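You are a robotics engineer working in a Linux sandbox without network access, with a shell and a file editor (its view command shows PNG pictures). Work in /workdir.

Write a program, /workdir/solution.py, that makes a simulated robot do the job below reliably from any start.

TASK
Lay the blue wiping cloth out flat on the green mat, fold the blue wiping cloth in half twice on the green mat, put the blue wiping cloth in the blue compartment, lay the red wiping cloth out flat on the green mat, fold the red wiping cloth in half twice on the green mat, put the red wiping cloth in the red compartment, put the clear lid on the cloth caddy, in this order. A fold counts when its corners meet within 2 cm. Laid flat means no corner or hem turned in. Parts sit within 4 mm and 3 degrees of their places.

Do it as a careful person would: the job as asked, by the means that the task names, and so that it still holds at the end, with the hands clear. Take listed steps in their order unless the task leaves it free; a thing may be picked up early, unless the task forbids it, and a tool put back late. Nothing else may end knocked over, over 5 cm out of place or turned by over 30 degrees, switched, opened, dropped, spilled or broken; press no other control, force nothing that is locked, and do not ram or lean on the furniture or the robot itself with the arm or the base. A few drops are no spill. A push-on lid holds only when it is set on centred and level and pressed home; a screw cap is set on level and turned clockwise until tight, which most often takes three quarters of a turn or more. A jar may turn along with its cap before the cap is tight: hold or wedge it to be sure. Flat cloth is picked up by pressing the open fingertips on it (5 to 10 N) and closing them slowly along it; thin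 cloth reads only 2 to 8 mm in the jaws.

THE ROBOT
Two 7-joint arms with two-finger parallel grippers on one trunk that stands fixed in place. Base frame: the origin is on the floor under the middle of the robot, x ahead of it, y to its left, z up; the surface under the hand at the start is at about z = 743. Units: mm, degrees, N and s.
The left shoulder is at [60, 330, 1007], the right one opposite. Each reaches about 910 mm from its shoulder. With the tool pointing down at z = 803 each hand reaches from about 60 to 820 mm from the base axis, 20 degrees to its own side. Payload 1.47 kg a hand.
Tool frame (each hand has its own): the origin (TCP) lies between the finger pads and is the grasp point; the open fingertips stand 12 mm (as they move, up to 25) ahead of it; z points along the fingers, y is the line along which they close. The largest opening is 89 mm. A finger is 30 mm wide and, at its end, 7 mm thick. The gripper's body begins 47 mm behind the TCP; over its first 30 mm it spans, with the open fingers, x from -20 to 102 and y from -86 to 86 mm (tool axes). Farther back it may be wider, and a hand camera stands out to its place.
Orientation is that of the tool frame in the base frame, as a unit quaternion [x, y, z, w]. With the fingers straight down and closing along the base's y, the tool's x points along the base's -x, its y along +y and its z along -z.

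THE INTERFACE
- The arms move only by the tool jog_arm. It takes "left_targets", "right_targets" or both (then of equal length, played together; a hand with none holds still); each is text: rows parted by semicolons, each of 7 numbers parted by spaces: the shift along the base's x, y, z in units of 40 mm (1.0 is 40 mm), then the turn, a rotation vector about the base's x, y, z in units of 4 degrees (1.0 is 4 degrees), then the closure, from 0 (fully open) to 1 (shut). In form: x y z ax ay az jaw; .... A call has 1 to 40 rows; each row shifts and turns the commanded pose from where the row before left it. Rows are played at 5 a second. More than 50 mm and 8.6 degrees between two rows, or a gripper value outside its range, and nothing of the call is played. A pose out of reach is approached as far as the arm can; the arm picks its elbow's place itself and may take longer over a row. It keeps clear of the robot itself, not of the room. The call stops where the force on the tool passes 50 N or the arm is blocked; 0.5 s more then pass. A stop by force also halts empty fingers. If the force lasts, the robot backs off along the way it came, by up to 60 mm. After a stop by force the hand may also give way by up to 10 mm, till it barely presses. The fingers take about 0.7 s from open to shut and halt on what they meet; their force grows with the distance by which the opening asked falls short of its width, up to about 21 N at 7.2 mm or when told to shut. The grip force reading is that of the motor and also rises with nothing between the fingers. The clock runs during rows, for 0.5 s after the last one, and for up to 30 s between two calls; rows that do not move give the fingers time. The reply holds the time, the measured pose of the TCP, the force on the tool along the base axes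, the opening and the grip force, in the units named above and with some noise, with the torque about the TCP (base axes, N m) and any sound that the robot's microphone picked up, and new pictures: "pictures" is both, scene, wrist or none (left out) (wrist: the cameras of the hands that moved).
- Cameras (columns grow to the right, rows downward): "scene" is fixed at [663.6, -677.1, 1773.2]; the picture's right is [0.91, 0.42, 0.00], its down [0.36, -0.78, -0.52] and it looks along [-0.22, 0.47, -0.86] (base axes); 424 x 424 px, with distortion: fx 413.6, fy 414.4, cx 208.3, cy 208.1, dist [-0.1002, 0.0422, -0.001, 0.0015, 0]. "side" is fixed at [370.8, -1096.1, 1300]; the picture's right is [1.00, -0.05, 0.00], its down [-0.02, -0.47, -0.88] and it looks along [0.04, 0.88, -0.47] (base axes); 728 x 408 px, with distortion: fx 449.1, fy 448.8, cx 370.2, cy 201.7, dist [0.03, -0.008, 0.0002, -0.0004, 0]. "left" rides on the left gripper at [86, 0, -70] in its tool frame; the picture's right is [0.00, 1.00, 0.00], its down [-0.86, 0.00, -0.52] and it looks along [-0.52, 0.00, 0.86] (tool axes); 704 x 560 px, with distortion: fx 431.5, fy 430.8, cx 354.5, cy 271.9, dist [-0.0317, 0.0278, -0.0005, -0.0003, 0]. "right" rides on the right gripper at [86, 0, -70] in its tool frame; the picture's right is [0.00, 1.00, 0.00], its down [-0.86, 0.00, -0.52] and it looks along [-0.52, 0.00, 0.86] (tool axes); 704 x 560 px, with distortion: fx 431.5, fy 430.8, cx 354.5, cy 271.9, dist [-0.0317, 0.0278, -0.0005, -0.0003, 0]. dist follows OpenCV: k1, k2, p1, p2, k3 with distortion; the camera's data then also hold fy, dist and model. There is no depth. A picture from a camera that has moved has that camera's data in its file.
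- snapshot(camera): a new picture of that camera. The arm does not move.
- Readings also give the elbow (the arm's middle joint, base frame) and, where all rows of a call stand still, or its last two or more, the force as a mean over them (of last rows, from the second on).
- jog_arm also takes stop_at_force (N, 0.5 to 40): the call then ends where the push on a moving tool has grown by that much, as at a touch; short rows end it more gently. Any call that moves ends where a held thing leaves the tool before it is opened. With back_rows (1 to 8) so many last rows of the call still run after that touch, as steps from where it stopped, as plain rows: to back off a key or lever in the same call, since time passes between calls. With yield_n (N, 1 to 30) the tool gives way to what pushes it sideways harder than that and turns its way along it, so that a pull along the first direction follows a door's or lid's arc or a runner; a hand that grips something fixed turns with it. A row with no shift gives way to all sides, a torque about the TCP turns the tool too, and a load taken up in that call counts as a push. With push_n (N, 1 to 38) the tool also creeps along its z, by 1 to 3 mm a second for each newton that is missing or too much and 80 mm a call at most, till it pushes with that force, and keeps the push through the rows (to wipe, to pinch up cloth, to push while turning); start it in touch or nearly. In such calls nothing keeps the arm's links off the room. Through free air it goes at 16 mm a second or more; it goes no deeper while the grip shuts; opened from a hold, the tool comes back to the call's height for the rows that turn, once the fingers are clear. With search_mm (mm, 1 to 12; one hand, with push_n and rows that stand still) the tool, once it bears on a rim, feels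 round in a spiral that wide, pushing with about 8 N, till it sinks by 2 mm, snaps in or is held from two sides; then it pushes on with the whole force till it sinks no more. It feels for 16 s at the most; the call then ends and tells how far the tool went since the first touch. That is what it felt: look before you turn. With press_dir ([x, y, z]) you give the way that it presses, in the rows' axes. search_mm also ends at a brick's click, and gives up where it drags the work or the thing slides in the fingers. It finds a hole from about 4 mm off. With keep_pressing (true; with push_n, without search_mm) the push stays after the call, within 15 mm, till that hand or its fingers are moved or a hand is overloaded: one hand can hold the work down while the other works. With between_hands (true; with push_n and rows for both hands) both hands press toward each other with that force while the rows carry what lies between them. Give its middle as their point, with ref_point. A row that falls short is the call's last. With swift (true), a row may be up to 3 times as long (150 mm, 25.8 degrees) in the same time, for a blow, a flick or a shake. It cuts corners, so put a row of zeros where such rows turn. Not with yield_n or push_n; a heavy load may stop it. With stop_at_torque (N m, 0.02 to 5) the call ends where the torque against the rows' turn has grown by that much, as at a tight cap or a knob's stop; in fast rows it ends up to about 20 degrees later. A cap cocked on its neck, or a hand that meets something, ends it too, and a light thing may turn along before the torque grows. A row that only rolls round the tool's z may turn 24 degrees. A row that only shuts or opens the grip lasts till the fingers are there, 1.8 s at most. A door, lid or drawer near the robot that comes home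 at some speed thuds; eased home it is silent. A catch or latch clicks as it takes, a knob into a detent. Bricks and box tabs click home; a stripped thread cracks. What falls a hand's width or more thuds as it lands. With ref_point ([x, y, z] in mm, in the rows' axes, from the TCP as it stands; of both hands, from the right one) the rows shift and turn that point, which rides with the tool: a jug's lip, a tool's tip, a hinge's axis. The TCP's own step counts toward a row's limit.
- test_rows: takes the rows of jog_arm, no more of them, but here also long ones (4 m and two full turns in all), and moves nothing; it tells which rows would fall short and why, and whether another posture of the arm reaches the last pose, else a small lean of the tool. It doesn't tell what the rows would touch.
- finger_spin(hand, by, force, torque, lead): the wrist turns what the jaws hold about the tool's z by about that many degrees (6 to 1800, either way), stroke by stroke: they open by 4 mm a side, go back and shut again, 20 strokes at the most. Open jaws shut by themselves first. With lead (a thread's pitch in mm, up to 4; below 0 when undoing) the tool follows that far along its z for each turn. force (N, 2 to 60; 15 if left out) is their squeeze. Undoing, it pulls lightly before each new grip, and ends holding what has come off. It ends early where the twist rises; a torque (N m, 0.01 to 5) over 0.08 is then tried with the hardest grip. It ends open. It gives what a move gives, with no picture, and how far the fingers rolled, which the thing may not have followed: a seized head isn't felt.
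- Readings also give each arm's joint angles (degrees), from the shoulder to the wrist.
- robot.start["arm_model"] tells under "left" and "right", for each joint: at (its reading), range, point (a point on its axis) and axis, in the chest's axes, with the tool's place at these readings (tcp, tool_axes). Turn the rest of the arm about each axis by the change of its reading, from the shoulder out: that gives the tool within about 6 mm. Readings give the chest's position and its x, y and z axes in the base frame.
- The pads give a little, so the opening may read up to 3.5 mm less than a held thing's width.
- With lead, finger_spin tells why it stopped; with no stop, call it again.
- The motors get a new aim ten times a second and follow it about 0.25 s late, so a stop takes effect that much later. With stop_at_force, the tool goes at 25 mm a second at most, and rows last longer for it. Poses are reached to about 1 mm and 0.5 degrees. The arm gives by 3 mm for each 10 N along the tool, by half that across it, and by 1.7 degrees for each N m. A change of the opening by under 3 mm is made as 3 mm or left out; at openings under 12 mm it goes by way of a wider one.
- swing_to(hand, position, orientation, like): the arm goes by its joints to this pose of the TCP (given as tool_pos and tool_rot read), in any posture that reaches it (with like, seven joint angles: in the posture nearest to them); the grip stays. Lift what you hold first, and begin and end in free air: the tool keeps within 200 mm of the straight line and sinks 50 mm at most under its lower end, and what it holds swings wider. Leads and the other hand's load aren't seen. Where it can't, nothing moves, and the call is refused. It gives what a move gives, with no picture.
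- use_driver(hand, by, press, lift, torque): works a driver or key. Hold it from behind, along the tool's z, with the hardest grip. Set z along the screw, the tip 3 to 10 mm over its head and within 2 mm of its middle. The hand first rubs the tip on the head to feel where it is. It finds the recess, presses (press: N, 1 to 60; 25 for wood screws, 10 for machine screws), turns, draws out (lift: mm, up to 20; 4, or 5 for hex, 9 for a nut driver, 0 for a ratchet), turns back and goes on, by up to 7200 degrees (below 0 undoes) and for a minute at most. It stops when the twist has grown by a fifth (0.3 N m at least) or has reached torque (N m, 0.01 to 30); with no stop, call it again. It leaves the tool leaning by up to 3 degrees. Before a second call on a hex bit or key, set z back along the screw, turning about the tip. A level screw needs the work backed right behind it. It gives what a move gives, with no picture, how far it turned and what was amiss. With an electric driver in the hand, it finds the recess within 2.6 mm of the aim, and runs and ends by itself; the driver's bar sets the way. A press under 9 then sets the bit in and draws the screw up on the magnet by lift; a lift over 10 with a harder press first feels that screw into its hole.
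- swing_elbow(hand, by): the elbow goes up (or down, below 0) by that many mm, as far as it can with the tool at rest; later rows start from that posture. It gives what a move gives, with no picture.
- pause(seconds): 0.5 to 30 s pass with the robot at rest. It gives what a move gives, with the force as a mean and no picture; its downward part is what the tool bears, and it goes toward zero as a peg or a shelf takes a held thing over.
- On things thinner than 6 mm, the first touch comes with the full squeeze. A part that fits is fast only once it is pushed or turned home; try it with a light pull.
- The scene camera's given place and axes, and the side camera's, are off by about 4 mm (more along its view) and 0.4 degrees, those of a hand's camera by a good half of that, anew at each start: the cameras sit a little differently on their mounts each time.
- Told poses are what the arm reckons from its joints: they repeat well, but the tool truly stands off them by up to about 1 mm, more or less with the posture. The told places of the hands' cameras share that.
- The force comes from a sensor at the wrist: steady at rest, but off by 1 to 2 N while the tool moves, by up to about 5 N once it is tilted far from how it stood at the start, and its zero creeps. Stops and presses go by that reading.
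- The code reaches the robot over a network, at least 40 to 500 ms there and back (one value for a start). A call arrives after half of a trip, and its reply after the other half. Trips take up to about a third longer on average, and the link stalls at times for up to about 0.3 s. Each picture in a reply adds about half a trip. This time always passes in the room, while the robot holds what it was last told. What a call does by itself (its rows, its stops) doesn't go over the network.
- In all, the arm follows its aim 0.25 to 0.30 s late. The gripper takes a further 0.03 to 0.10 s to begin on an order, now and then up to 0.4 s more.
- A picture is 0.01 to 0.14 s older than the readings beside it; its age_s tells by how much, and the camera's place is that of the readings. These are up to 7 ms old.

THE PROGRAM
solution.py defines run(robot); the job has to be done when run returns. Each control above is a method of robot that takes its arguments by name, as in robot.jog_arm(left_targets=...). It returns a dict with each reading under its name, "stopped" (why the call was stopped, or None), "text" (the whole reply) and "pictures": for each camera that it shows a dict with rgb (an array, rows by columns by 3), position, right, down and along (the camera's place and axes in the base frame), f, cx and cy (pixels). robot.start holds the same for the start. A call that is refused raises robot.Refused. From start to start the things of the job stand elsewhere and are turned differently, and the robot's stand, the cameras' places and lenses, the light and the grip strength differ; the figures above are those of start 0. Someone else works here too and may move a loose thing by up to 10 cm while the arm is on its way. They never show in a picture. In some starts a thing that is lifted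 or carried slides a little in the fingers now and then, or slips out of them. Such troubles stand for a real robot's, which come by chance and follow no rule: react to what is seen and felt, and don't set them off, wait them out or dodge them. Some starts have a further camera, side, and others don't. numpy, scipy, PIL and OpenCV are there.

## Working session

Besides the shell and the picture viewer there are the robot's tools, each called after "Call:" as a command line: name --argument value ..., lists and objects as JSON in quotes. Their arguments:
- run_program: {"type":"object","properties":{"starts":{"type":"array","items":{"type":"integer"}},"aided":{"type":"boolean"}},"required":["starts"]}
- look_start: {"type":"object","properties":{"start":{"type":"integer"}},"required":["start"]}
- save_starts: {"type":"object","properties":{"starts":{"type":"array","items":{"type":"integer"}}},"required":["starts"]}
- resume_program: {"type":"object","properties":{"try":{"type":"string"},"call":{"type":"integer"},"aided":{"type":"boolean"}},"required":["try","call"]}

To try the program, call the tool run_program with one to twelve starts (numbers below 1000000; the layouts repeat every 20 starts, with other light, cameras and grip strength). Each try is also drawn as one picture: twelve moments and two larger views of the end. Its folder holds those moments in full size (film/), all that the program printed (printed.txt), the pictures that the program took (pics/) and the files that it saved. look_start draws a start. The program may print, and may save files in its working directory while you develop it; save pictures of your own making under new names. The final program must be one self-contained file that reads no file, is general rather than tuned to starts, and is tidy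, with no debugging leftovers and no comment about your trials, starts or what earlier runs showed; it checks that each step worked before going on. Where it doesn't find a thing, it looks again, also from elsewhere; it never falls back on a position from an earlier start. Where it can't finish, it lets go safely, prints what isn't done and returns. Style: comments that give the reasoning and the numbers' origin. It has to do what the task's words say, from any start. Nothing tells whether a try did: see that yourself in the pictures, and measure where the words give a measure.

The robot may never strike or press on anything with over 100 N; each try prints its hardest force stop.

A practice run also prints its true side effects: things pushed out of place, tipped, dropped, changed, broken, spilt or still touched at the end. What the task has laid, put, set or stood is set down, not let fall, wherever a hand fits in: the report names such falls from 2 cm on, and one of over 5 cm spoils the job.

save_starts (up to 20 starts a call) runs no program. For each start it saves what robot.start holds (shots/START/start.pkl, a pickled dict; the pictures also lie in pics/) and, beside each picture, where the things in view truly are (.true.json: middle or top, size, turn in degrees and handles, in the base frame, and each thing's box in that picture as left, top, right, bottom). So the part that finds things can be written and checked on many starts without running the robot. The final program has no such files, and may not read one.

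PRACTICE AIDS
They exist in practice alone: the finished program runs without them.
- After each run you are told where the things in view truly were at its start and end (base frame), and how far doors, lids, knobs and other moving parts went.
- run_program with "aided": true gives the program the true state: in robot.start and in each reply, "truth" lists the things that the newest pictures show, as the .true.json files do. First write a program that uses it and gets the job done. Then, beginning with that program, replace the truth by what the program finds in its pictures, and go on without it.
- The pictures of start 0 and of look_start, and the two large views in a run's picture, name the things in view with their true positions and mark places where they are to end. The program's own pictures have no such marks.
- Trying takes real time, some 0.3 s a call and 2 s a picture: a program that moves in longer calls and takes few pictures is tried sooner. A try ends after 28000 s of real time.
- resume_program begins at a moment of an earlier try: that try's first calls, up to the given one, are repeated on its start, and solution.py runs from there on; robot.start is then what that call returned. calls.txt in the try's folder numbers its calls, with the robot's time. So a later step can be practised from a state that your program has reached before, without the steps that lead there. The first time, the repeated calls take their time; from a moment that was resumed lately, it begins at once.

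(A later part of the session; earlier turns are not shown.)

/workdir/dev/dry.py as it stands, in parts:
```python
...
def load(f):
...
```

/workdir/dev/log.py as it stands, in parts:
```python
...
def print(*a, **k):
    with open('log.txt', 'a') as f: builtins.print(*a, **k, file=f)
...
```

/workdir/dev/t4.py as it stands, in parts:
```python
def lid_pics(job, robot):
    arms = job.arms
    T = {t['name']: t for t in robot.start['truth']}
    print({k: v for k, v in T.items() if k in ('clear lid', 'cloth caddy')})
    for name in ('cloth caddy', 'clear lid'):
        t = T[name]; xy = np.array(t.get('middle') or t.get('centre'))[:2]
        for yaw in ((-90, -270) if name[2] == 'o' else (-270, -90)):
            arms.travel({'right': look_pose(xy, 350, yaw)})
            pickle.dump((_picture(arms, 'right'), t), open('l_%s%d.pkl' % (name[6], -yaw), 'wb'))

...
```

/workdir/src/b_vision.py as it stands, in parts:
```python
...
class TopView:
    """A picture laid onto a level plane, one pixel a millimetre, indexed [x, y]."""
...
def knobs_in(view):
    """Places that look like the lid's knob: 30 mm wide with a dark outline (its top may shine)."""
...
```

Call:
run_program --starts '[7,4,12,27,24,9]' --aided true

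```text
start 7: the program ran to its end; ended at 221 s after 105 calls; force stops 0; side effects: none; picture: runs/025_start7/film.png
truly, at the start (base frame, mm): blue wiping cloth middle [336.0, 349.0, 760.0], its own corners [[332.0, 459.0, 741.0], [321.0, 357.0, 741.0], [281.0, 287.0, 741.0], [446.0, 354.0, 743.0]], 29% lying open; green mat top [439.0, 45.0, 743.0], turned -90.0 degrees; blue compartment top [343.0, -260.0, 744.0], turned -90.0 degrees; red wiping cloth middle [640.0, 343.0, 760.0], its own corners [[547.0, 361.0, 747.0], [606.0, 327.0, 741.0], [631.0, 277.0, 756.0], [641.0, 456.0, 741.0]], 26% lying open; red compartment top [524.0, -260.0, 744.0], turned -90.0 degrees; clear lid middle [463.0, -496.0, 758.0], turned -100.0 degrees; cloth caddy middle [434.0, -260.0, 765.0], turned -90.0 degrees
truly, at the end (base frame, mm): blue wiping cloth middle [336.0, 349.0, 760.0], its own corners [[332.0, 459.0, 741.0], [321.0, 357.0, 741.0], [281.0, 287.0, 741.0], [446.0, 354.0, 743.0]], 29% lying open; green mat top [439.0, 45.0, 743.0], turned -90.0 degrees; blue compartment top [343.0, -260.0, 744.0], turned -90.0 degrees; red wiping cloth middle [640.0, 343.0, 760.0], its own corners [[547.0, 361.0, 747.0], [606.0, 327.0, 741.0], [631.0, 277.0, 756.0], [641.0, 456.0, 741.0]], 26% lying open; red compartment top [524.0, -260.0, 744.0], turned -90.0 degrees; clear lid middle [448.0, -420.0, 784.0], turned -86.0 degrees

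start 4: the program ran to its end; ended at 326 s after 105 calls; force stops 0; side effects: none; picture: runs/025_start4/film.png
truly, at the start (base frame, mm): blue wiping cloth middle [440.0, 383.0, 759.0], its own corners [[444.0, 487.0, 741.0], [427.0, 390.0, 741.0], [369.0, 328.0, 743.0], [533.0, 374.0, 741.0]], 27% lying open; green mat top [539.0, 145.0, 743.0], turned -90.0 degrees; blue compartment top [443.0, -160.0, 744.0], turned -90.0 degrees; red wiping cloth middle [751.0, 495.0, 757.0], its own corners [[664.0, 463.0, 755.0], [734.0, 455.0, 741.0], [844.0, 410.0, 741.0], [742.0, 634.0, 741.0]], 35% lying open; red compartment top [624.0, -160.0, 744.0], turned -90.0 degrees; clear lid middle [584.0, -417.0, 758.0], turned -86.0 degrees; cloth caddy middle [534.0, -160.0, 765.0], turned -90.0 degrees
truly, at the end (base frame, mm): blue wiping cloth middle [440.0, 383.0, 759.0], its own corners [[444.0, 487.0, 741.0], [427.0, 390.0, 741.0], [369.0, 328.0, 743.0], [533.0, 374.0, 741.0]], 27% lying open; green mat top [539.0, 145.0, 743.0], turned -90.0 degrees; blue compartment top [435.0, -151.0, 744.0], turned -91.0 degrees; red wiping cloth middle [751.0, 495.0, 757.0], its own corners [[664.0, 463.0, 755.0], [734.0, 455.0, 741.0], [844.0, 410.0, 741.0], [742.0, 634.0, 741.0]], 35% lying open; red compartment top [616.0, -154.0, 744.0], turned -91.0 degrees; clear lid middle [527.0, -152.0, 801.0], turned -91.0 degrees; cloth caddy middle [526.0, -153.0, 765.0], turned -91.0 degrees

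start 12: the program ran to its end; ended at 358 s after 102 calls; force stops 0; side effects: none; picture: runs/025_start12/film.png
truly, at the start (base frame, mm): blue wiping cloth middle [376.0, 362.0, 759.0], its own corners [[345.0, 463.0, 741.0], [335.0, 367.0, 741.0], [344.0, 269.0, 744.0], [462.0, 399.0, 741.0]], 30% lying open; green mat top [439.0, 145.0, 743.0], turned -90.0 degrees; blue compartment top [344.0, -160.0, 744.0], turned -90.0 degrees; red wiping cloth middle [606.0, 490.0, 761.0], its own corners [[511.0, 478.0, 768.0], [571.0, 473.0, 741.0], [582.0, 427.0, 772.0], [568.0, 596.0, 741.0]], 26% lying open; red compartment top [525.0, -160.0, 744.0], turned -90.0 degrees; clear lid middle [500.0, -418.0, 758.0], turned -88.0 degrees; cloth caddy middle [434.0, -160.0, 765.0], turned -90.0 degrees
truly, at the end (base frame, mm): blue wiping cloth middle [376.0, 362.0, 759.0], its own corners [[345.0, 463.0, 741.0], [335.0, 367.0, 741.0], [344.0, 269.0, 744.0], [462.0, 399.0, 741.0]], 30% lying open; green mat top [439.0, 145.0, 743.0], turned -90.0 degrees; blue compartment top [332.0, -157.0, 744.0], turned -91.0 degrees; red wiping cloth middle [606.0, 490.0, 761.0], its own corners [[511.0, 478.0, 768.0], [571.0, 473.0, 741.0], [582.0, 427.0, 772.0], [568.0, 596.0, 741.0]], 26% lying open; red compartment top [513.0, -159.0, 744.0], turned -91.0 degrees; clear lid middle [421.0, -159.0, 801.0], turned -91.0 degrees; cloth caddy middle [422.0, -158.0, 765.0], turned -91.0 degrees

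start 27: the program ran to its end; ended at 62 s after 26 calls; force stops 0; side effects: none; picture: runs/025_start27/film.png
truly, at the start (base frame, mm): blue wiping cloth middle [336.0, 349.0, 760.0], its own corners [[332.0, 459.0, 741.0], [321.0, 357.0, 741.0], [281.0, 287.0, 741.0], [446.0, 354.0, 743.0]], 29% lying open; green mat top [439.0, 45.0, 743.0], turned -90.0 degrees; blue compartment top [343.0, -260.0, 744.0], turned -90.0 degrees; red wiping cloth middle [640.0, 343.0, 760.0], its own corners [[547.0, 361.0, 747.0], [606.0, 327.0, 741.0], [631.0, 277.0, 756.0], [641.0, 456.0, 741.0]], 26% lying open; red compartment top [524.0, -260.0, 744.0], turned -90.0 degrees; clear lid middle [463.0, -496.0, 758.0], turned -100.0 degrees; cloth caddy middle [434.0, -260.0, 765.0], turned -90.0 degrees
truly, at the end (base frame, mm): blue wiping cloth middle [336.0, 349.0, 760.0], its own corners [[332.0, 459.0, 741.0], [321.0, 357.0, 741.0], [281.0, 287.0, 741.0], [446.0, 354.0, 743.0]], 29% lying open; green mat top [439.0, 45.0, 743.0], turned -90.0 degrees; blue compartment top [343.0, -260.0, 744.0], turned -90.0 degrees; red wiping cloth middle [640.0, 343.0, 760.0], its own corners [[547.0, 361.0, 747.0], [606.0, 327.0, 741.0], [631.0, 277.0, 756.0], [641.0, 456.0, 741.0]], 26% lying open; clear lid middle [435.0, -261.0, 801.0], turned -90.0 degrees; cloth caddy middle [434.0, -260.0, 765.0], turned -90.0 degrees

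start 24: the program ran to its end; ended at 69 s after 27 calls; force stops 0; side effects: none; picture: runs/025_start24/film.png
truly, at the start (base frame, mm): blue wiping cloth middle [440.0, 383.0, 759.0], its own corners [[444.0, 487.0, 741.0], [427.0, 390.0, 741.0], [369.0, 328.0, 743.0], [533.0, 374.0, 741.0]], 27% lying open; green mat top [539.0, 145.0, 743.0], turned -90.0 degrees; blue compartment top [443.0, -160.0, 744.0], turned -90.0 degrees; red wiping cloth middle [751.0, 495.0, 757.0], its own corners [[664.0, 463.0, 755.0], [734.0, 455.0, 741.0], [844.0, 410.0, 741.0], [742.0, 634.0, 741.0]], 35% lying open; red compartment top [624.0, -160.0, 744.0], turned -90.0 degrees; clear lid middle [584.0, -417.0, 758.0], turned -86.0 degrees; cloth caddy middle [534.0, -160.0, 765.0], turned -90.0 degrees
truly, at the end (base frame, mm): blue wiping cloth middle [440.0, 383.0, 759.0], its own corners [[444.0, 487.0, 741.0], [427.0, 390.0, 741.0], [369.0, 328.0, 743.0], [533.0, 374.0, 741.0]], 27% lying open; green mat top [539.0, 145.0, 743.0], turned -90.0 degrees; blue compartment top [443.0, -160.0, 744.0], turned -90.0 degrees; red wiping cloth middle [751.0, 495.0, 757.0], its own corners [[664.0, 463.0, 755.0], [734.0, 455.0, 741.0], [844.0, 410.0, 741.0], [742.0, 634.0, 741.0]], 35% lying open; red compartment top [624.0, -160.0, 744.0], turned -90.0 degrees; clear lid middle [535.0, -161.0, 801.0], turned -90.0 degrees; cloth caddy middle [534.0, -160.0, 765.0], turned -90.0 degrees

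start 9: the program ran to its end; ended at 363 s after 101 calls; force stops 0; side effects: none; picture: runs/025_start9/film.png
truly, at the start (base frame, mm): blue wiping cloth middle [399.0, 304.0, 759.0], its own corners [[400.0, 412.0, 741.0], [376.0, 311.0, 741.0], [351.0, 237.0, 741.0], [498.0, 325.0, 744.0]], 27% lying open; green mat top [489.0, -5.0, 743.0], turned -90.0 degrees; blue compartment top [393.0, -310.0, 744.0], turned -90.0 degrees; red wiping cloth middle [669.0, 304.0, 760.0], its own corners [[585.0, 366.0, 759.0], [635.0, 308.0, 741.0], [641.0, 241.0, 754.0], [706.0, 395.0, 741.0]], 28% lying open; red compartment top [574.0, -310.0, 744.0], turned -90.0 degrees; clear lid middle [491.0, -554.0, 758.0], turned -83.0 degrees; cloth caddy middle [484.0, -310.0, 765.0], turned -90.0 degrees
truly, at the end (base frame, mm): blue wiping cloth middle [399.0, 304.0, 759.0], its own corners [[400.0, 412.0, 741.0], [376.0, 311.0, 741.0], [351.0, 237.0, 741.0], [498.0, 325.0, 744.0]], 27% lying open; green mat top [489.0, -5.0, 743.0], turned -90.0 degrees; blue compartment top [379.0, -306.0, 744.0], turned -92.0 degrees; red wiping cloth middle [669.0, 304.0, 760.0], its own corners [[585.0, 366.0, 759.0], [635.0, 308.0, 741.0], [641.0, 241.0, 754.0], [706.0, 395.0, 741.0]], 28% lying open; red compartment top [560.0, -312.0, 744.0], turned -92.0 degrees; clear lid middle [468.0, -307.0, 801.0], turned -92.0 degrees; cloth caddy middle [469.0, -309.0, 765.0], turned -92.0 degrees
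```

```bash
cd /workdir; for s in 7 4 12 27 24 9; do echo == $s; grep -v -E " pic |clock|~~|File" runs/025_start$s/log.txt | sed "s/'name': //g; s/'size': [^]]*], //g; s/'box': [^]]*]//g; s/'clear lid', //" | cut -c1-260; done
```

```text
== 7
lid [ 462.90306771 -496.56605548] -10.0 {'centre': [463.0, -496.0, 758.0], 'yaw': -100.0, 'tilt': 0, 'foot_top_z': [740.0, 777.0]}
   felt [ 463.3 -497.1  746.4] [-0.1 -0.4  0.8] -0.1
grip 750.0669888813528 29.7 [-0.2  0.   0.2] [-0.2  0.6]
    raise Trouble(reply["stopped"])
<run_path>.Trouble: stopped in row 10 (right hand): the held thing left the tool; the commanded pose is now the measured one
    raise Trouble("the %s is not to be found" % name)
<run_path>.Trouble: the lid is not to be found
    raise Trouble("the %s is not to be found" % name)
<run_path>.Trouble: the lid is not to be found
    raise Trouble("the %s is not to be found" % name)
<run_path>.Trouble: the lid is not to be found
    raise Trouble("the %s is not to be found" % name)
<run_path>.Trouble: the lid is not to be found
    raise Trouble("the %s is not to be found" % name)
<run_path>.Trouble: the lid is not to be found
    raise Trouble("the %s is not to be found" % name)
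<run_path>.Trouble: the lid is not to be found
    raise Trouble("the %s is not to be found" % name)
<run_path>.Trouble: the lid is not to be found
    raise Trouble("the lid is not on the caddy")
<run_path>.Trouble: the lid is not on the caddy
== 4
lid [ 584.57923103 -417.75224607] 4.375 {'centre': [584.0, -417.0, 758.0], 'yaw': -86.0, 'tilt': 0, 'foot_top_z': [740.0, 777.0]}
   felt [ 584.3 -418.   747.1] [-0.1  0.2  0.7] 0.0
grip 750.7670379111468 29.6 [-0.3  0.3 -0.1] [0.1 0.5]
over 29.6 [ 0.   0.1 -2.5] [0.3 0.5]
touch [0.7 0.2 1.1] [-0.1  0.1 -1.9]
search [-8.5 -0.5 -1.4] [ 5.2 -4.9  5.7] None ]
right joints allow a turn about the tool's z of: [280.0, -110.0]
the right tool went since the first touch: [-9.8, -1.2, -2.1]
chest position: [0.1, -0.1, 1006.9]
chest axes: [[1.0, 0.0, 0.0], [0.0, 1.0, 0.0001], [0.0, -0.0001, 1.0]]
lid [ 526.33580102 -161.78797939] -0.125 {'centre': [526.0, -161.0, 801.0], 'yaw': -90.0, 'tilt': 0, 'foot_top_z': [783.0, 820.0]}
   felt [ 526.5 -161.3  789.7] [-1.1  0.1  2.5] -0.2
grip 793.3670379206575 29.6 [ 0.1 -0.4 -0.1] [ 0.2 -0.7]
over 29.6 [-0.3  0.  -2.6] [ 0.5 -0.8]
touch [ 1.1 -0.   7.4] [-0.2  0.  -2.3]
search [-0.2  4.3  3.1] [-3.3 -2.5  4.5] None ]
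right joints allow a turn about the tool's z of: [240.0, -150.0]
the right tool went since the first touch: [-0.7, 4.3, -4.5]
chest position: [0.0, 0.0, 1006.9]
chest axes: [[1.0, 0.0, 0.0002], [0.0, 1.0, 0.0], [-0.0002, 0.0, 1.0]]
lid [ 534.92083832 -157.32404577] -0.75 {'centre': [535.0, -156.0, 805.0], 'yaw': -91.0, 'tilt': 1, 'foot_top_z': [783.0, 827.0]}
   felt [685.  -94.  799.2] [-0.4 -0.3  0.8] -0.1
   felt [ 385.3 -226.3  793.1] [ 0.1 -0.7  0.9] 0.1
tops [np.float64(799.4414581636223), np.float64(793.3414581642106)]
   felt [ 534.8 -157.3  793.7] [-0.9 -0.2  1.5] 0.1
grip 797.3671849519748 29.6 [ 0.1 -0.2  0. ] [-1.  -0.6]
over 29.6 [ 0.1 -0.2 -2.8] [-1.3 -0.5]
touch [-0.5 -0.5  7.9] [-0.2 -0.3 -2.7]
search [-4.4  2.8  7.4] [ 0.9 -1.5  4.9] None ]
right joints allow a turn about the tool's z of: [290.0, -100.0]
the right tool went since the first touch: [-4.8, 2.9, -0.5]
chest position: [0.0, 0.0, 1006.9]
chest axes: [[1.0, 0.0, 0.0001], [0.0, 1.0, 0.0], [-0.0001, 0.0, 1.0]]
lid [ 530.82466946 -157.73991355] -1.5 {'centre': [531.0, -158.0, 808.0], 'yaw': -92.0, 'tilt': 0, 'foot_top_z': [790.0, 827.0]}
   felt [ 530.7 -157.   796.5] [-0.6 -0.2  1.6] 0.1
grip 800.167429955153 29.6 [0.3 0.2 0. ] [-0.7 -0.2]
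over 29.6 [ 0.  -0.2 -2.7] [-0.3 -0.4]
touch [0.4 0.3 5.4] [ 0.  -0.2 -2.1]
lid [ 584.975623   -417.89895317] 0.25 {'centre': [585.0, -417.0, 758.0], 'yaw': -90.0, 'tilt': 0, 'foot_top_z': [740.0, 777.0]}
   felt [ 585.1 -418.   746.4] [ 0.3 -0.2  0.7] 0.0
grip 750.0669889061 29.6 [-0.2 -0.5  0. ] [-0.3  0.2]
over 29.6 [ 0.1 -0.5 -2.7] [-0.8  0.3]
touch [-0.2  0.3  7. ] [ 0.  -0.4 -2.2]
search [-2.6 -4.4 -0.4] [-0.1 -0.9  0.3] stopped in row 5 (right hand): it sank and bears again, or is held from two sides; the commanded pose is now the measured one ]
right joints allow a turn about the tool's z of: [230.0, -150.0]
the right tool went since the first touch: [-2.6, -5.0, -7.3]
chest position: [0.2, 0.0, 1006.9]
chest axes: [[1.0, 0.0, -0.0001], [0.0, 1.0, 0.0], [0.0001, 0.0, 1.0]]
stopped in row 5 (right hand): it sank an
lid [ 527.67406184 -155.04253052] -0.625 {'centre': [527.0, -153.0, 801.0], 'yaw': -91.0, 'tilt': 0, 'foot_top_z': [783.0, 820.0]}
   felt [ 528.9 -155.   789.5] [ 0.1 -0.4  2.5] 0.0
grip 793.1670377764299 29.6 [-1.2 -0.5  2.8] [-1.1  0.5]
over 29.6 [-0.1 -0.4 -2.7] [-1.   0.8]
touch [0.1 0.1 7.5] [-0.2 -0.3 -2.6]
search [-4.6 -4.2  0.4] [ 0.  -0.4 -1.8] stopped in row 5 (right hand): it sank and bears again, or is held from two sides; the commanded pose is now the measured one ]
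right joints allow a turn about the tool's z of: [280.0, -100.0]
the right tool went since the first touch: [-4.5, -4.6, -7.3]
chest position: [0.1, 0.0, 1006.9]
chest axes: [[1.0, 0.0, 0.0], [0.0, 1.0, 0.0], [0.0, 0.0, 1.0]]
stopped in row 5 (right hand): it sank and bears
lid [ 525.81254372 -154.51413587] -0.75 {'centre': [525.0, -153.0, 801.0], 'yaw': -91.0, 'tilt': 0, 'foot_top_z': [783.0, 820.0]}
   felt [ 526.6 -154.4  789.8] [ 0.5 -0.4  0.9] 0.0
grip 793.467184946582 29.6 [0.1 0.2 0.1] [-0.1 -0.2]
over 29.6 [ 0.1 -0.3 -2.5] [-0.5  0. ]
touch [0.1 0.3 0.3] [-0.2 -0.3 -2.1]
lid [ 585.18529164 -416.78604423] -1.0 {'centre': [585.0, -416.0, 758.0], 'yaw': -91.0, 'tilt': 0, 'foot_top_z': [740.0, 777.0]}
   felt [ 584.5 -416.3  746.4] [-0.1 -0.4  1.1] 0.2
grip 750.0671849402094 29.6 [-0.1 -0.5  0.1] [-0.2 -0. ]
over 29.6 [-0.1 -0.4 -2.4] [-0.5 -0.5]
touch [-0.7 -0.1  0.2] [-0.3 -0.4 -2. ]
    raise Trouble("the lid is not on the caddy")
<run_path>.Trouble: the lid is not on the caddy
== 12
lid [ 498.54824312 -418.93540649] 1.75 {'centre': [500.0, -418.0, 758.0], 'yaw': -88.0, 'tilt': 0, 'foot_top_z': [740.0, 777.0]}
   felt [ 498.4 -418.1  746.3] [-0.3  0.   1.1] -0.1
grip 749.9670378926206 29.5 [ 0.1 -0.1  1.1] [ 0.3 -0.8]
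over 29.5 [ 0.1 -0.3 -2.7] [-0.1  0.2]
touch [-0.1 -0.4  3.9] [ 0.  -0.2 -2.3]
search [-6.   1.5 -1.7] [-4.  -4.3  9.9] None ]
right joints allow a turn about the tool's z of: [290.0, -100.0]
the right tool went since the first touch: [-6.5, 1.6, -5.5]
chest position: [-0.2, -0.1, 1007.1]
chest axes: [[1.0, 0.0, 0.0002], [0.0, 1.0, 0.0001], [-0.0002, -0.0001, 1.0]]
lid [ 428.00998732 -159.19062389] 0.0 {'centre': [428.0, -158.0, 801.0], 'yaw': -90.0, 'tilt': 0, 'foot_top_z': [783.0, 820.0]}
   felt [ 427.8 -158.6  788.9] [-0.3 -0.6  2. ] -0.2
grip 792.5669889058059 29.5 [-0.1 -0.7 -0.4] [-0.3  0.1]
over 29.5 [ 0.1 -0.3 -2.8] [ 0.1 -0.3]
touch [0.7 0.  4.4] [-0.5 -0.4 -1.4]
search [-8.6  2.1 -1.1] [ 0.2 -0.4 -1.4] stopped in row 5 (right hand): it sank and bears again, or is held from two sides; the commanded pose is now the measured one ]
right joints allow a turn about the tool's z of: [240.0, -110.0]
the right tool went since the first touch: [-8.1, 1.8, -5.0]
chest position: [0.1, 0.0, 1007.1]
chest axes: [[1.0, 0.0, -0.0001], [0.0, 1.0, 0.0], [0.0001, 0.0, 1.0]]
stopped in row 5 (right hand): it sank and
lid [ 425.99771468 -158.98163475] -0.375 {'centre': [427.0, -158.0, 801.0], 'yaw': -90.0, 'tilt': 0, 'foot_top_z': [783.0, 820.0]}
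   felt [ 427.2 -159.   789.2] [-0.2  0.   0.9] -0.1
grip 792.8671359435947 29.5 [ 0.6 -0.2 -0.2] [-0.2 -0.1]
over 29.5 [ 0.  -0.1 -2.8] [-0.5 -0.6]
touch [0.  0.2 6.7] [-0.1 -0.2 -2.5]
search [-7.7  4.9 -1.5] [ 0.  -0.3 -2.6] stopped in row 5 (right hand): it sank and bears again, or is held from two sides; the commanded pose is now the measured one ]
right joints allow a turn about the tool's z of: [230.0, -150.0]
the right tool went since the first touch: [-8.2, 4.5, -8.3]
chest position: [-0.0, 0.0, 1007.1]
chest axes: [[1.0, 0.0, 0.0], [0.0, 1.0, 0.0], [0.0, 0.0, 1.0]]
stopped in row 5 (right hand): it sank and bears
lid [ 426.30131653 -157.52402959] -0.875 {'centre': [427.0, -155.0, 801.0], 'yaw': -91.0, 'tilt': 0, 'foot_top_z': [783.0, 820.0]}
   felt [ 425.7 -158.   791.2] [-2.7  0.2  5.4] 0.1
grip 794.8670379137939 29.5 [ 0.3 -0.2 -0.2] [-0.3 -0.6]
over 30.0 [-0.1 -0.3 -3. ] [-0.4  0. ]
touch [-0.5  0.2  6.6] [ 0.4 -0.2 -2.4]
lid [ 496.98669642 -416.67796733] 0.125 {'centre': [498.0, -416.0, 758.0], 'yaw': -90.0, 'tilt': 0, 'foot_top_z': [740.0, 777.0]}
   felt [ 498.2 -416.6  746.2] [-0.2 -0.2  0.3] -0.1
grip 749.8669889061001 29.5 [-1.   0.1  1.8] [-0.5 -0.8]
over 29.5 [ 0.3 -0.4 -2.8] [-0.4  0.2]
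touch [-0.7 -0.1  4. ] [ 0.  -0.6 -2.9]
search [ 0.7 -7.5 -1.4] [-0.8 -7.   6.1] None ]
right joints allow a turn about the tool's z of: [230.0, -150.0]
the right tool went since the first touch: [0.7, -8.0, -5.3]
chest position: [-0.1, -0.1, 1007.1]
chest axes: [[1.0, 0.0, 0.0001], [0.0, 1.0, 0.0001], [-0.0001, -0.0001, 1.0]]
lid [ 426.17083142 -158.00044582] -0.75 {'centre': [427.0, -156.0, 801.0], 'yaw': -91.0, 'tilt': 0, 'foot_top_z': [783.0, 820.0]}
   felt [ 425.5 -156.7  789.9] [-0.2 -0.9  2.5] -0.4
grip 793.5669889026683 29.5 [-1.2 -1.   2.3] [-0.8  0.9]
over 29.5 [ 0.1 -0.4 -2.6] [-0.7  0.9]
touch [0.5 0.4 4.6] [ 0.1 -0.2 -2.6]
search [ 6.  -4.1  2.5] [0.5 0.7 5.2] None 
right joints allow a turn about the tool's z of: [290.0, -100.0]
the right tool went since the first touch: [5.3, -4.4, -1.8]
chest position: [-0.0, 0.0, 1007.1]
chest axes: [[1.0, 0.0, 0.0], [0.0, 1.0, 0.0], [0.0, 0.0, 1.0]]
lid [ 431.20742257 -154.50729841] -0.5 {'centre': [432.0, -154.0, 805.0], 'yaw': -90.0, 'tilt': 2, 'foot_top_z': [783.0, 827.0]}
   felt [ 429.6 -155.4  793.9] [ 0.1 -0.7  1. ] -0.1
grip 797.5671849563869 29.5 [ 0.  -0.6  0.1] [0.5 0.3]
over 29.5 [ 0.2 -0.4 -2.7] [-0.2  0.5]
touch [-0.   1.1  1.4] [-0.3 -0.4 -1.9]
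lid [ 497.70059909 -418.62328397] -1.25 {'centre': [499.0, -418.0, 758.0], 'yaw': -91.0, 'tilt': 0, 'foot_top_z': [740.0, 777.0]}
   felt [ 497.9 -418.7  746. ] [-0.2 -0.4  1.1] 0.5
grip 749.6669889013938 29.5 [-1.9 -0.6  4.5] [-0.9 -0.7]
over 29.5 [ 0.1 -0.7 -2.6] [-0.8 -0.8]
touch [ 1.3 -0.5  3.9] [-0.3 -0.4 -2.3]
search [-10.2   1.9  -1.5] [-0.4 -1.   1.1] None ]
right joints allow a turn about the tool's z of: [230.0, -150.0]
the right tool went since the first touch: [-11.4, 2.5, -5.4]
chest position: [-0.0, 0.0, 1007.1]
chest axes: [[1.0, 0.0, 0.0], [0.0, 1.0, 0.0], [0.0, 0.0, 1.0]]
    raise Trouble("the lid is not on the caddy")
<run_path>.Trouble: the lid is not on the caddy
== 27
lid [ 463.04729293 -496.55598251] -10.25 {'centre': [463.0, -496.0, 758.0], 'yaw': -100.0, 'tilt': 0, 'foot_top_z': [740.0, 777.0]}
   felt [ 463.1 -497.5  746.8] [-0.1  0.2  1.3] -0.3
grip 750.4670378222077 29.6 [ 0.5  0.2 -0.4] [-0.   0.7]
over 29.6 [ 0.5 -0.4 -2.6] [0.2 0.7]
touch [ 0.7 -0.5  0.3] [ 0.  -0.1 -2.4]
lid [ 435.35248305 -261.39074547] 0.125 {'centre': [435.0, -261.0, 801.0], 'yaw': -90.0, 'tilt': 0, 'foot_top_z': [783.0, 820.0]}
   felt [ 584.5 -195.7  793.2] [ 0.  -0.5  1. ] 0.2
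   felt [ 284.8 -325.3  793.1] [-0.6  0.   1.6] 0.2
tops [np.float64(793.4414580258497), np.float64(793.3414581644067)]
DONE
== 24
lid [ 583.51750253 -416.54663037] 4.375 {'centre': [584.0, -417.0, 758.0], 'yaw': -86.0, 'tilt': 0, 'foot_top_z': [740.0, 777.0]}
   felt [ 584.2 -416.7  746.4] [-0.3  0.3  1.1] 0.5
grip 750.0669398914447 29.6 [0.3 0.2 0.5] [-0.5 -0.1]
over 29.6 [ 0.   0.1 -2.1] [-0.9  0.7]
touch [-0.9 -1.2 -0.4] [-0.2  0.3 -2. ]
lid [ 533.82038406 -160.77169733] 0.25 {'centre': [534.0, -161.0, 801.0], 'yaw': -90.0, 'tilt': 0, 'foot_top_z': [783.0, 820.0]}
   felt [685.5 -94.7 792.7] [0.1 0.3 1. ] 0.3
   felt [ 384.3 -224.5  792.5] [ 0.  -0.3  1.1] 0.6
tops [np.float64(792.941458161269), np.float64(792.7416048584604)]
DONE
== 9
lid [ 491.35792232 -553.3721463 ] 7.0 {'centre': [491.0, -554.0, 758.0], 'yaw': -83.0, 'tilt': 0, 'foot_top_z': [740.0, 777.0]}
   felt [ 491.7 -553.   746.4] [ 0.5 -0.1  1.1] 0.3
grip 750.0669398914447 29.6 [ 0.2  0.3 -0.3] [-0.4 -0.4]
    raise Trouble(reply["stopped"])
<run_path>.Trouble: stopped in row 6 (right hand): the held thing left the tool; the commanded pose is now the measured one
lid [ 493.3263671  -540.79056093] 6.75 {'centre': [492.0, -541.0, 758.0], 'yaw': -83.0, 'tilt': 0, 'foot_top_z': [740.0, 777.0]}
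   felt [ 493.6 -541.2  746.6] [-0.1  0.2  1.5] -0.2
grip 750.2669398914447 29.6 [0.2 0.6 0.5] [-0.2  0.7]
over 30.1 [-0.4  0.1 -2.7] [-0.4  0.7]
touch [-0.6 -0.1  6.3] [-0.2  0.2 -2.8]
search [-9.8  3.4  4.1] [-5.4 -6.9  9.8] None ]
right joints allow a turn about the tool's z of: [310.0, -80.0]
the right tool went since the first touch: [-9.4, 3.6, -2.2]
chest position: [-0.2, 0.1, 1007.0]
chest axes: [[1.0, 0.0, 0.0003], [0.0, 1.0, 0.0001], [-0.0003, -0.0001, 1.0]]
lid [ 476.81947437 -308.32996614] -0.5 {'centre': [476.0, -307.0, 801.0], 'yaw': -90.0, 'tilt': 0, 'foot_top_z': [783.0, 820.0]}
   felt [ 477.4 -305.1  789.7] [0.3 0.1 2.3] 0.1
grip 793.3670377811231 29.6 [0.3 0.  0. ] [-0.4  0.5]
over 29.6 [ 0.3  0.4 -2.8] [-0.1  0.6]
touch [-0.1 -0.4  3.7] [-0.2  0.3 -2.4]
search [-6.4 -1.2 -1.4] [0.6 0.  5.1] None ]
right joints allow a turn about the tool's z of: [310.0, -80.0]
the right tool went since the first touch: [-6.3, -1.0, -4.8]
chest position: [0.0, 0.3, 1007.0]
chest axes: [[1.0, 0.0, 0.0001], [0.0, 1.0, -0.0001], [-0.0001, 0.0001, 1.0]]
lid [ 480.89679323 -310.88601115] -0.625 {'centre': [480.0, -311.0, 801.0], 'yaw': -90.0, 'tilt': 0, 'foot_top_z': [783.0, 820.0]}
   felt [ 480.5 -311.2  789.8] [ 0.2 -0.3  0.7] -0.2
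grip 793.4673809642217 29.6 [ 0.8  0.2 -0.3] [0.1 0.3]
over 29.6 [ 0.4  0.4 -3. ] [0.2 0.7]
touch [0.4 1.  5.4] [ 0.3  0.6 -2.2]
lid [ 493.05116877 -553.00426656] -0.5 {'centre': [492.0, -553.0, 758.0], 'yaw': -90.0, 'tilt': 0, 'foot_top_z': [740.0, 777.0]}
   felt [ 494.3 -551.9  746.8] [-0.2 -0.1  0.9] 0.1
grip 750.4670379190885 29.6 [-0.2  0.5 -0.1] [-1.  -0.8]
over 29.6 [ 0.6  0.3 -2.9] [-1.2 -0.7]
touch [ 0.1 -0.9  4.3] [-0.3  0.  -1.6]
search [-9.1  0.7 -1. ] [ 5.7 -3.3  3.4] None ]
right joints allow a turn about the tool's z of: [310.0, -80.0]
the right tool went since the first touch: [-8.6, 1.1, -4.9]
chest position: [0.1, 0.2, 1007.0]
chest axes: [[1.0, 0.0, 0.0], [0.0, 1.0, 0.0], [0.0, 0.0, 1.0]]
lid [ 475.03094851 -311.51611748] -1.5 {'centre': [474.0, -311.0, 801.0], 'yaw': -91.0, 'tilt': 0, 'foot_top_z': [783.0, 820.0]}
   felt [ 473.  -310.6  789.7] [-0.1 -0.4  1.1] -0.3
grip 793.3669888261659 29.6 [ 0.  -0.3 -0.3] [-0.2 -0.1]
over 29.6 [ 0.3  0.1 -2.8] [-0.   0.2]
touch [ 0.1  0.6 10.1] [ 0.4  0.  -2.5]
search [6.5 2.7 5.3] [1.2 4.3 5.5] None 
right joints allow a turn about the tool's z of: [310.0, -80.0]
the right tool went since the first touch: [6.0, 2.5, -4.7]
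chest position: [0.0, 0.4, 1007.0]
chest axes: [[1.0, 0.0, 0.0001], [0.0, 1.0, -0.0002], [-0.0001, 0.0002, 1.0]]
lid [ 490.24316843 -308.70110932] -1.625 {'centre': [489.0, -309.0, 805.0], 'yaw': -91.0, 'tilt': 1, 'foot_top_z': [783.0, 827.0]}
   felt [ 489.5 -310.6  794.3] [-0.1  0.3  0.9] -0.1
grip 797.9670379049705 29.6 [ 0.5  0.7 -0.1] [-0.7  0.6]
over 29.6 [ 0.3  0.1 -2.6] [-1.  -0.4]
touch [-0.9 -0.2 45.4] [ 0.5  0.  -0.1]
lid [ 490.89963694 -556.9681017 ] -0.5 {'centre': [490.0, -557.0, 758.0], 'yaw': -90.0, 'tilt': 0, 'foot_top_z': [740.0, 777.0]}
   felt [ 491.5 -557.4  748.3] [-0.5  1.   5.1] 0.0
grip 751.967037781123 29.6 [0.6 0.1 0.1] [-0.3  0.9]
over 29.6 [ 0.5 -0.1 -2.6] [-0.5  1. ]
touch [0.5 0.5 4.8] [ 1.   0.4 -2. ]
search [-10.6   1.7  -0.9] [ 5.  -6.3  4.9] None ]
right joints allow a turn about the tool's z of: [310.0, -80.0]
the right tool went since the first touch: [-11.1, 1.2, -5.6]
chest position: [0.1, 0.1, 1007.0]
chest axes: [[1.0, 0.0, 0.0], [0.0, 1.0, 0.0001], [0.0, -0.0001, 1.0]]
    raise Trouble("the lid is not on the caddy")
<run_path>.Trouble: the lid is not on the caddy
```

```bash
cd /workdir && cat > /tmp/d.py <<'EOF'
import glob, pickle
exec(''.join(open(f).read() for f in sorted(glob.glob('/workdir/src/*.py'))))
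ims=[]
for f in sorted(glob.glob('/workdir/runs/025_start7/k_*.pkl'))[5:9]:
    shot,_,_,_,T=pickle.load(open(f,'rb'))
    print(f[-8:], [t for t in T if t['name']=='clear lid'], [k.round() for k in knobs_in(TopView(shot,(448,-420),(250,220),795))])
    ims.append(cv2.resize(shot['rgb'][:,:,::-1],(440,350),interpolation=cv2.INTER_AREA))
cv2.imwrite('/workdir/t.png',np.hstack(ims[:3]))
EOF
python3 /tmp/d.py
```

```text
k_06.pkl [{'name': 'clear lid', 'centre': [448.0, -420.0, 784.0], 'size': [184.0, 366.0, 37.0], 'yaw': -86.0, 'tilt': 18, 'foot_top_z': [739.0, 829.0]}] [array([ 447., -424.]), array([ 267., -337.]), array([ 267., -257.])]
k_07.pkl [{'name': 'clear lid', 'centre': [448.0, -420.0, 784.0], 'size': [184.0, 366.0, 37.0], 'yaw': -86.0, 'tilt': 18, 'foot_top_z': [739.0, 829.0]}] [array([ 447., -425.]), array([ 265., -231.]), array([ 266., -342.])]
k_08.pkl [{'name': 'clear lid', 'centre': [448.0, -420.0, 784.0], 'size': [184.0, 366.0, 37.0], 'yaw': -86.0, 'tilt': 18, 'foot_top_z': [739.0, 829.0]}] [array([ 447., -425.])]
k_09.pkl [{'name': 'clear lid', 'centre': [448.0, -420.0, 784.0], 'size': [184.0, 366.0, 37.0], 'yaw': -86.0, 'tilt': 18, 'foot_top_z': [739.0, 829.0]}] [array([ 447., -424.])]
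```

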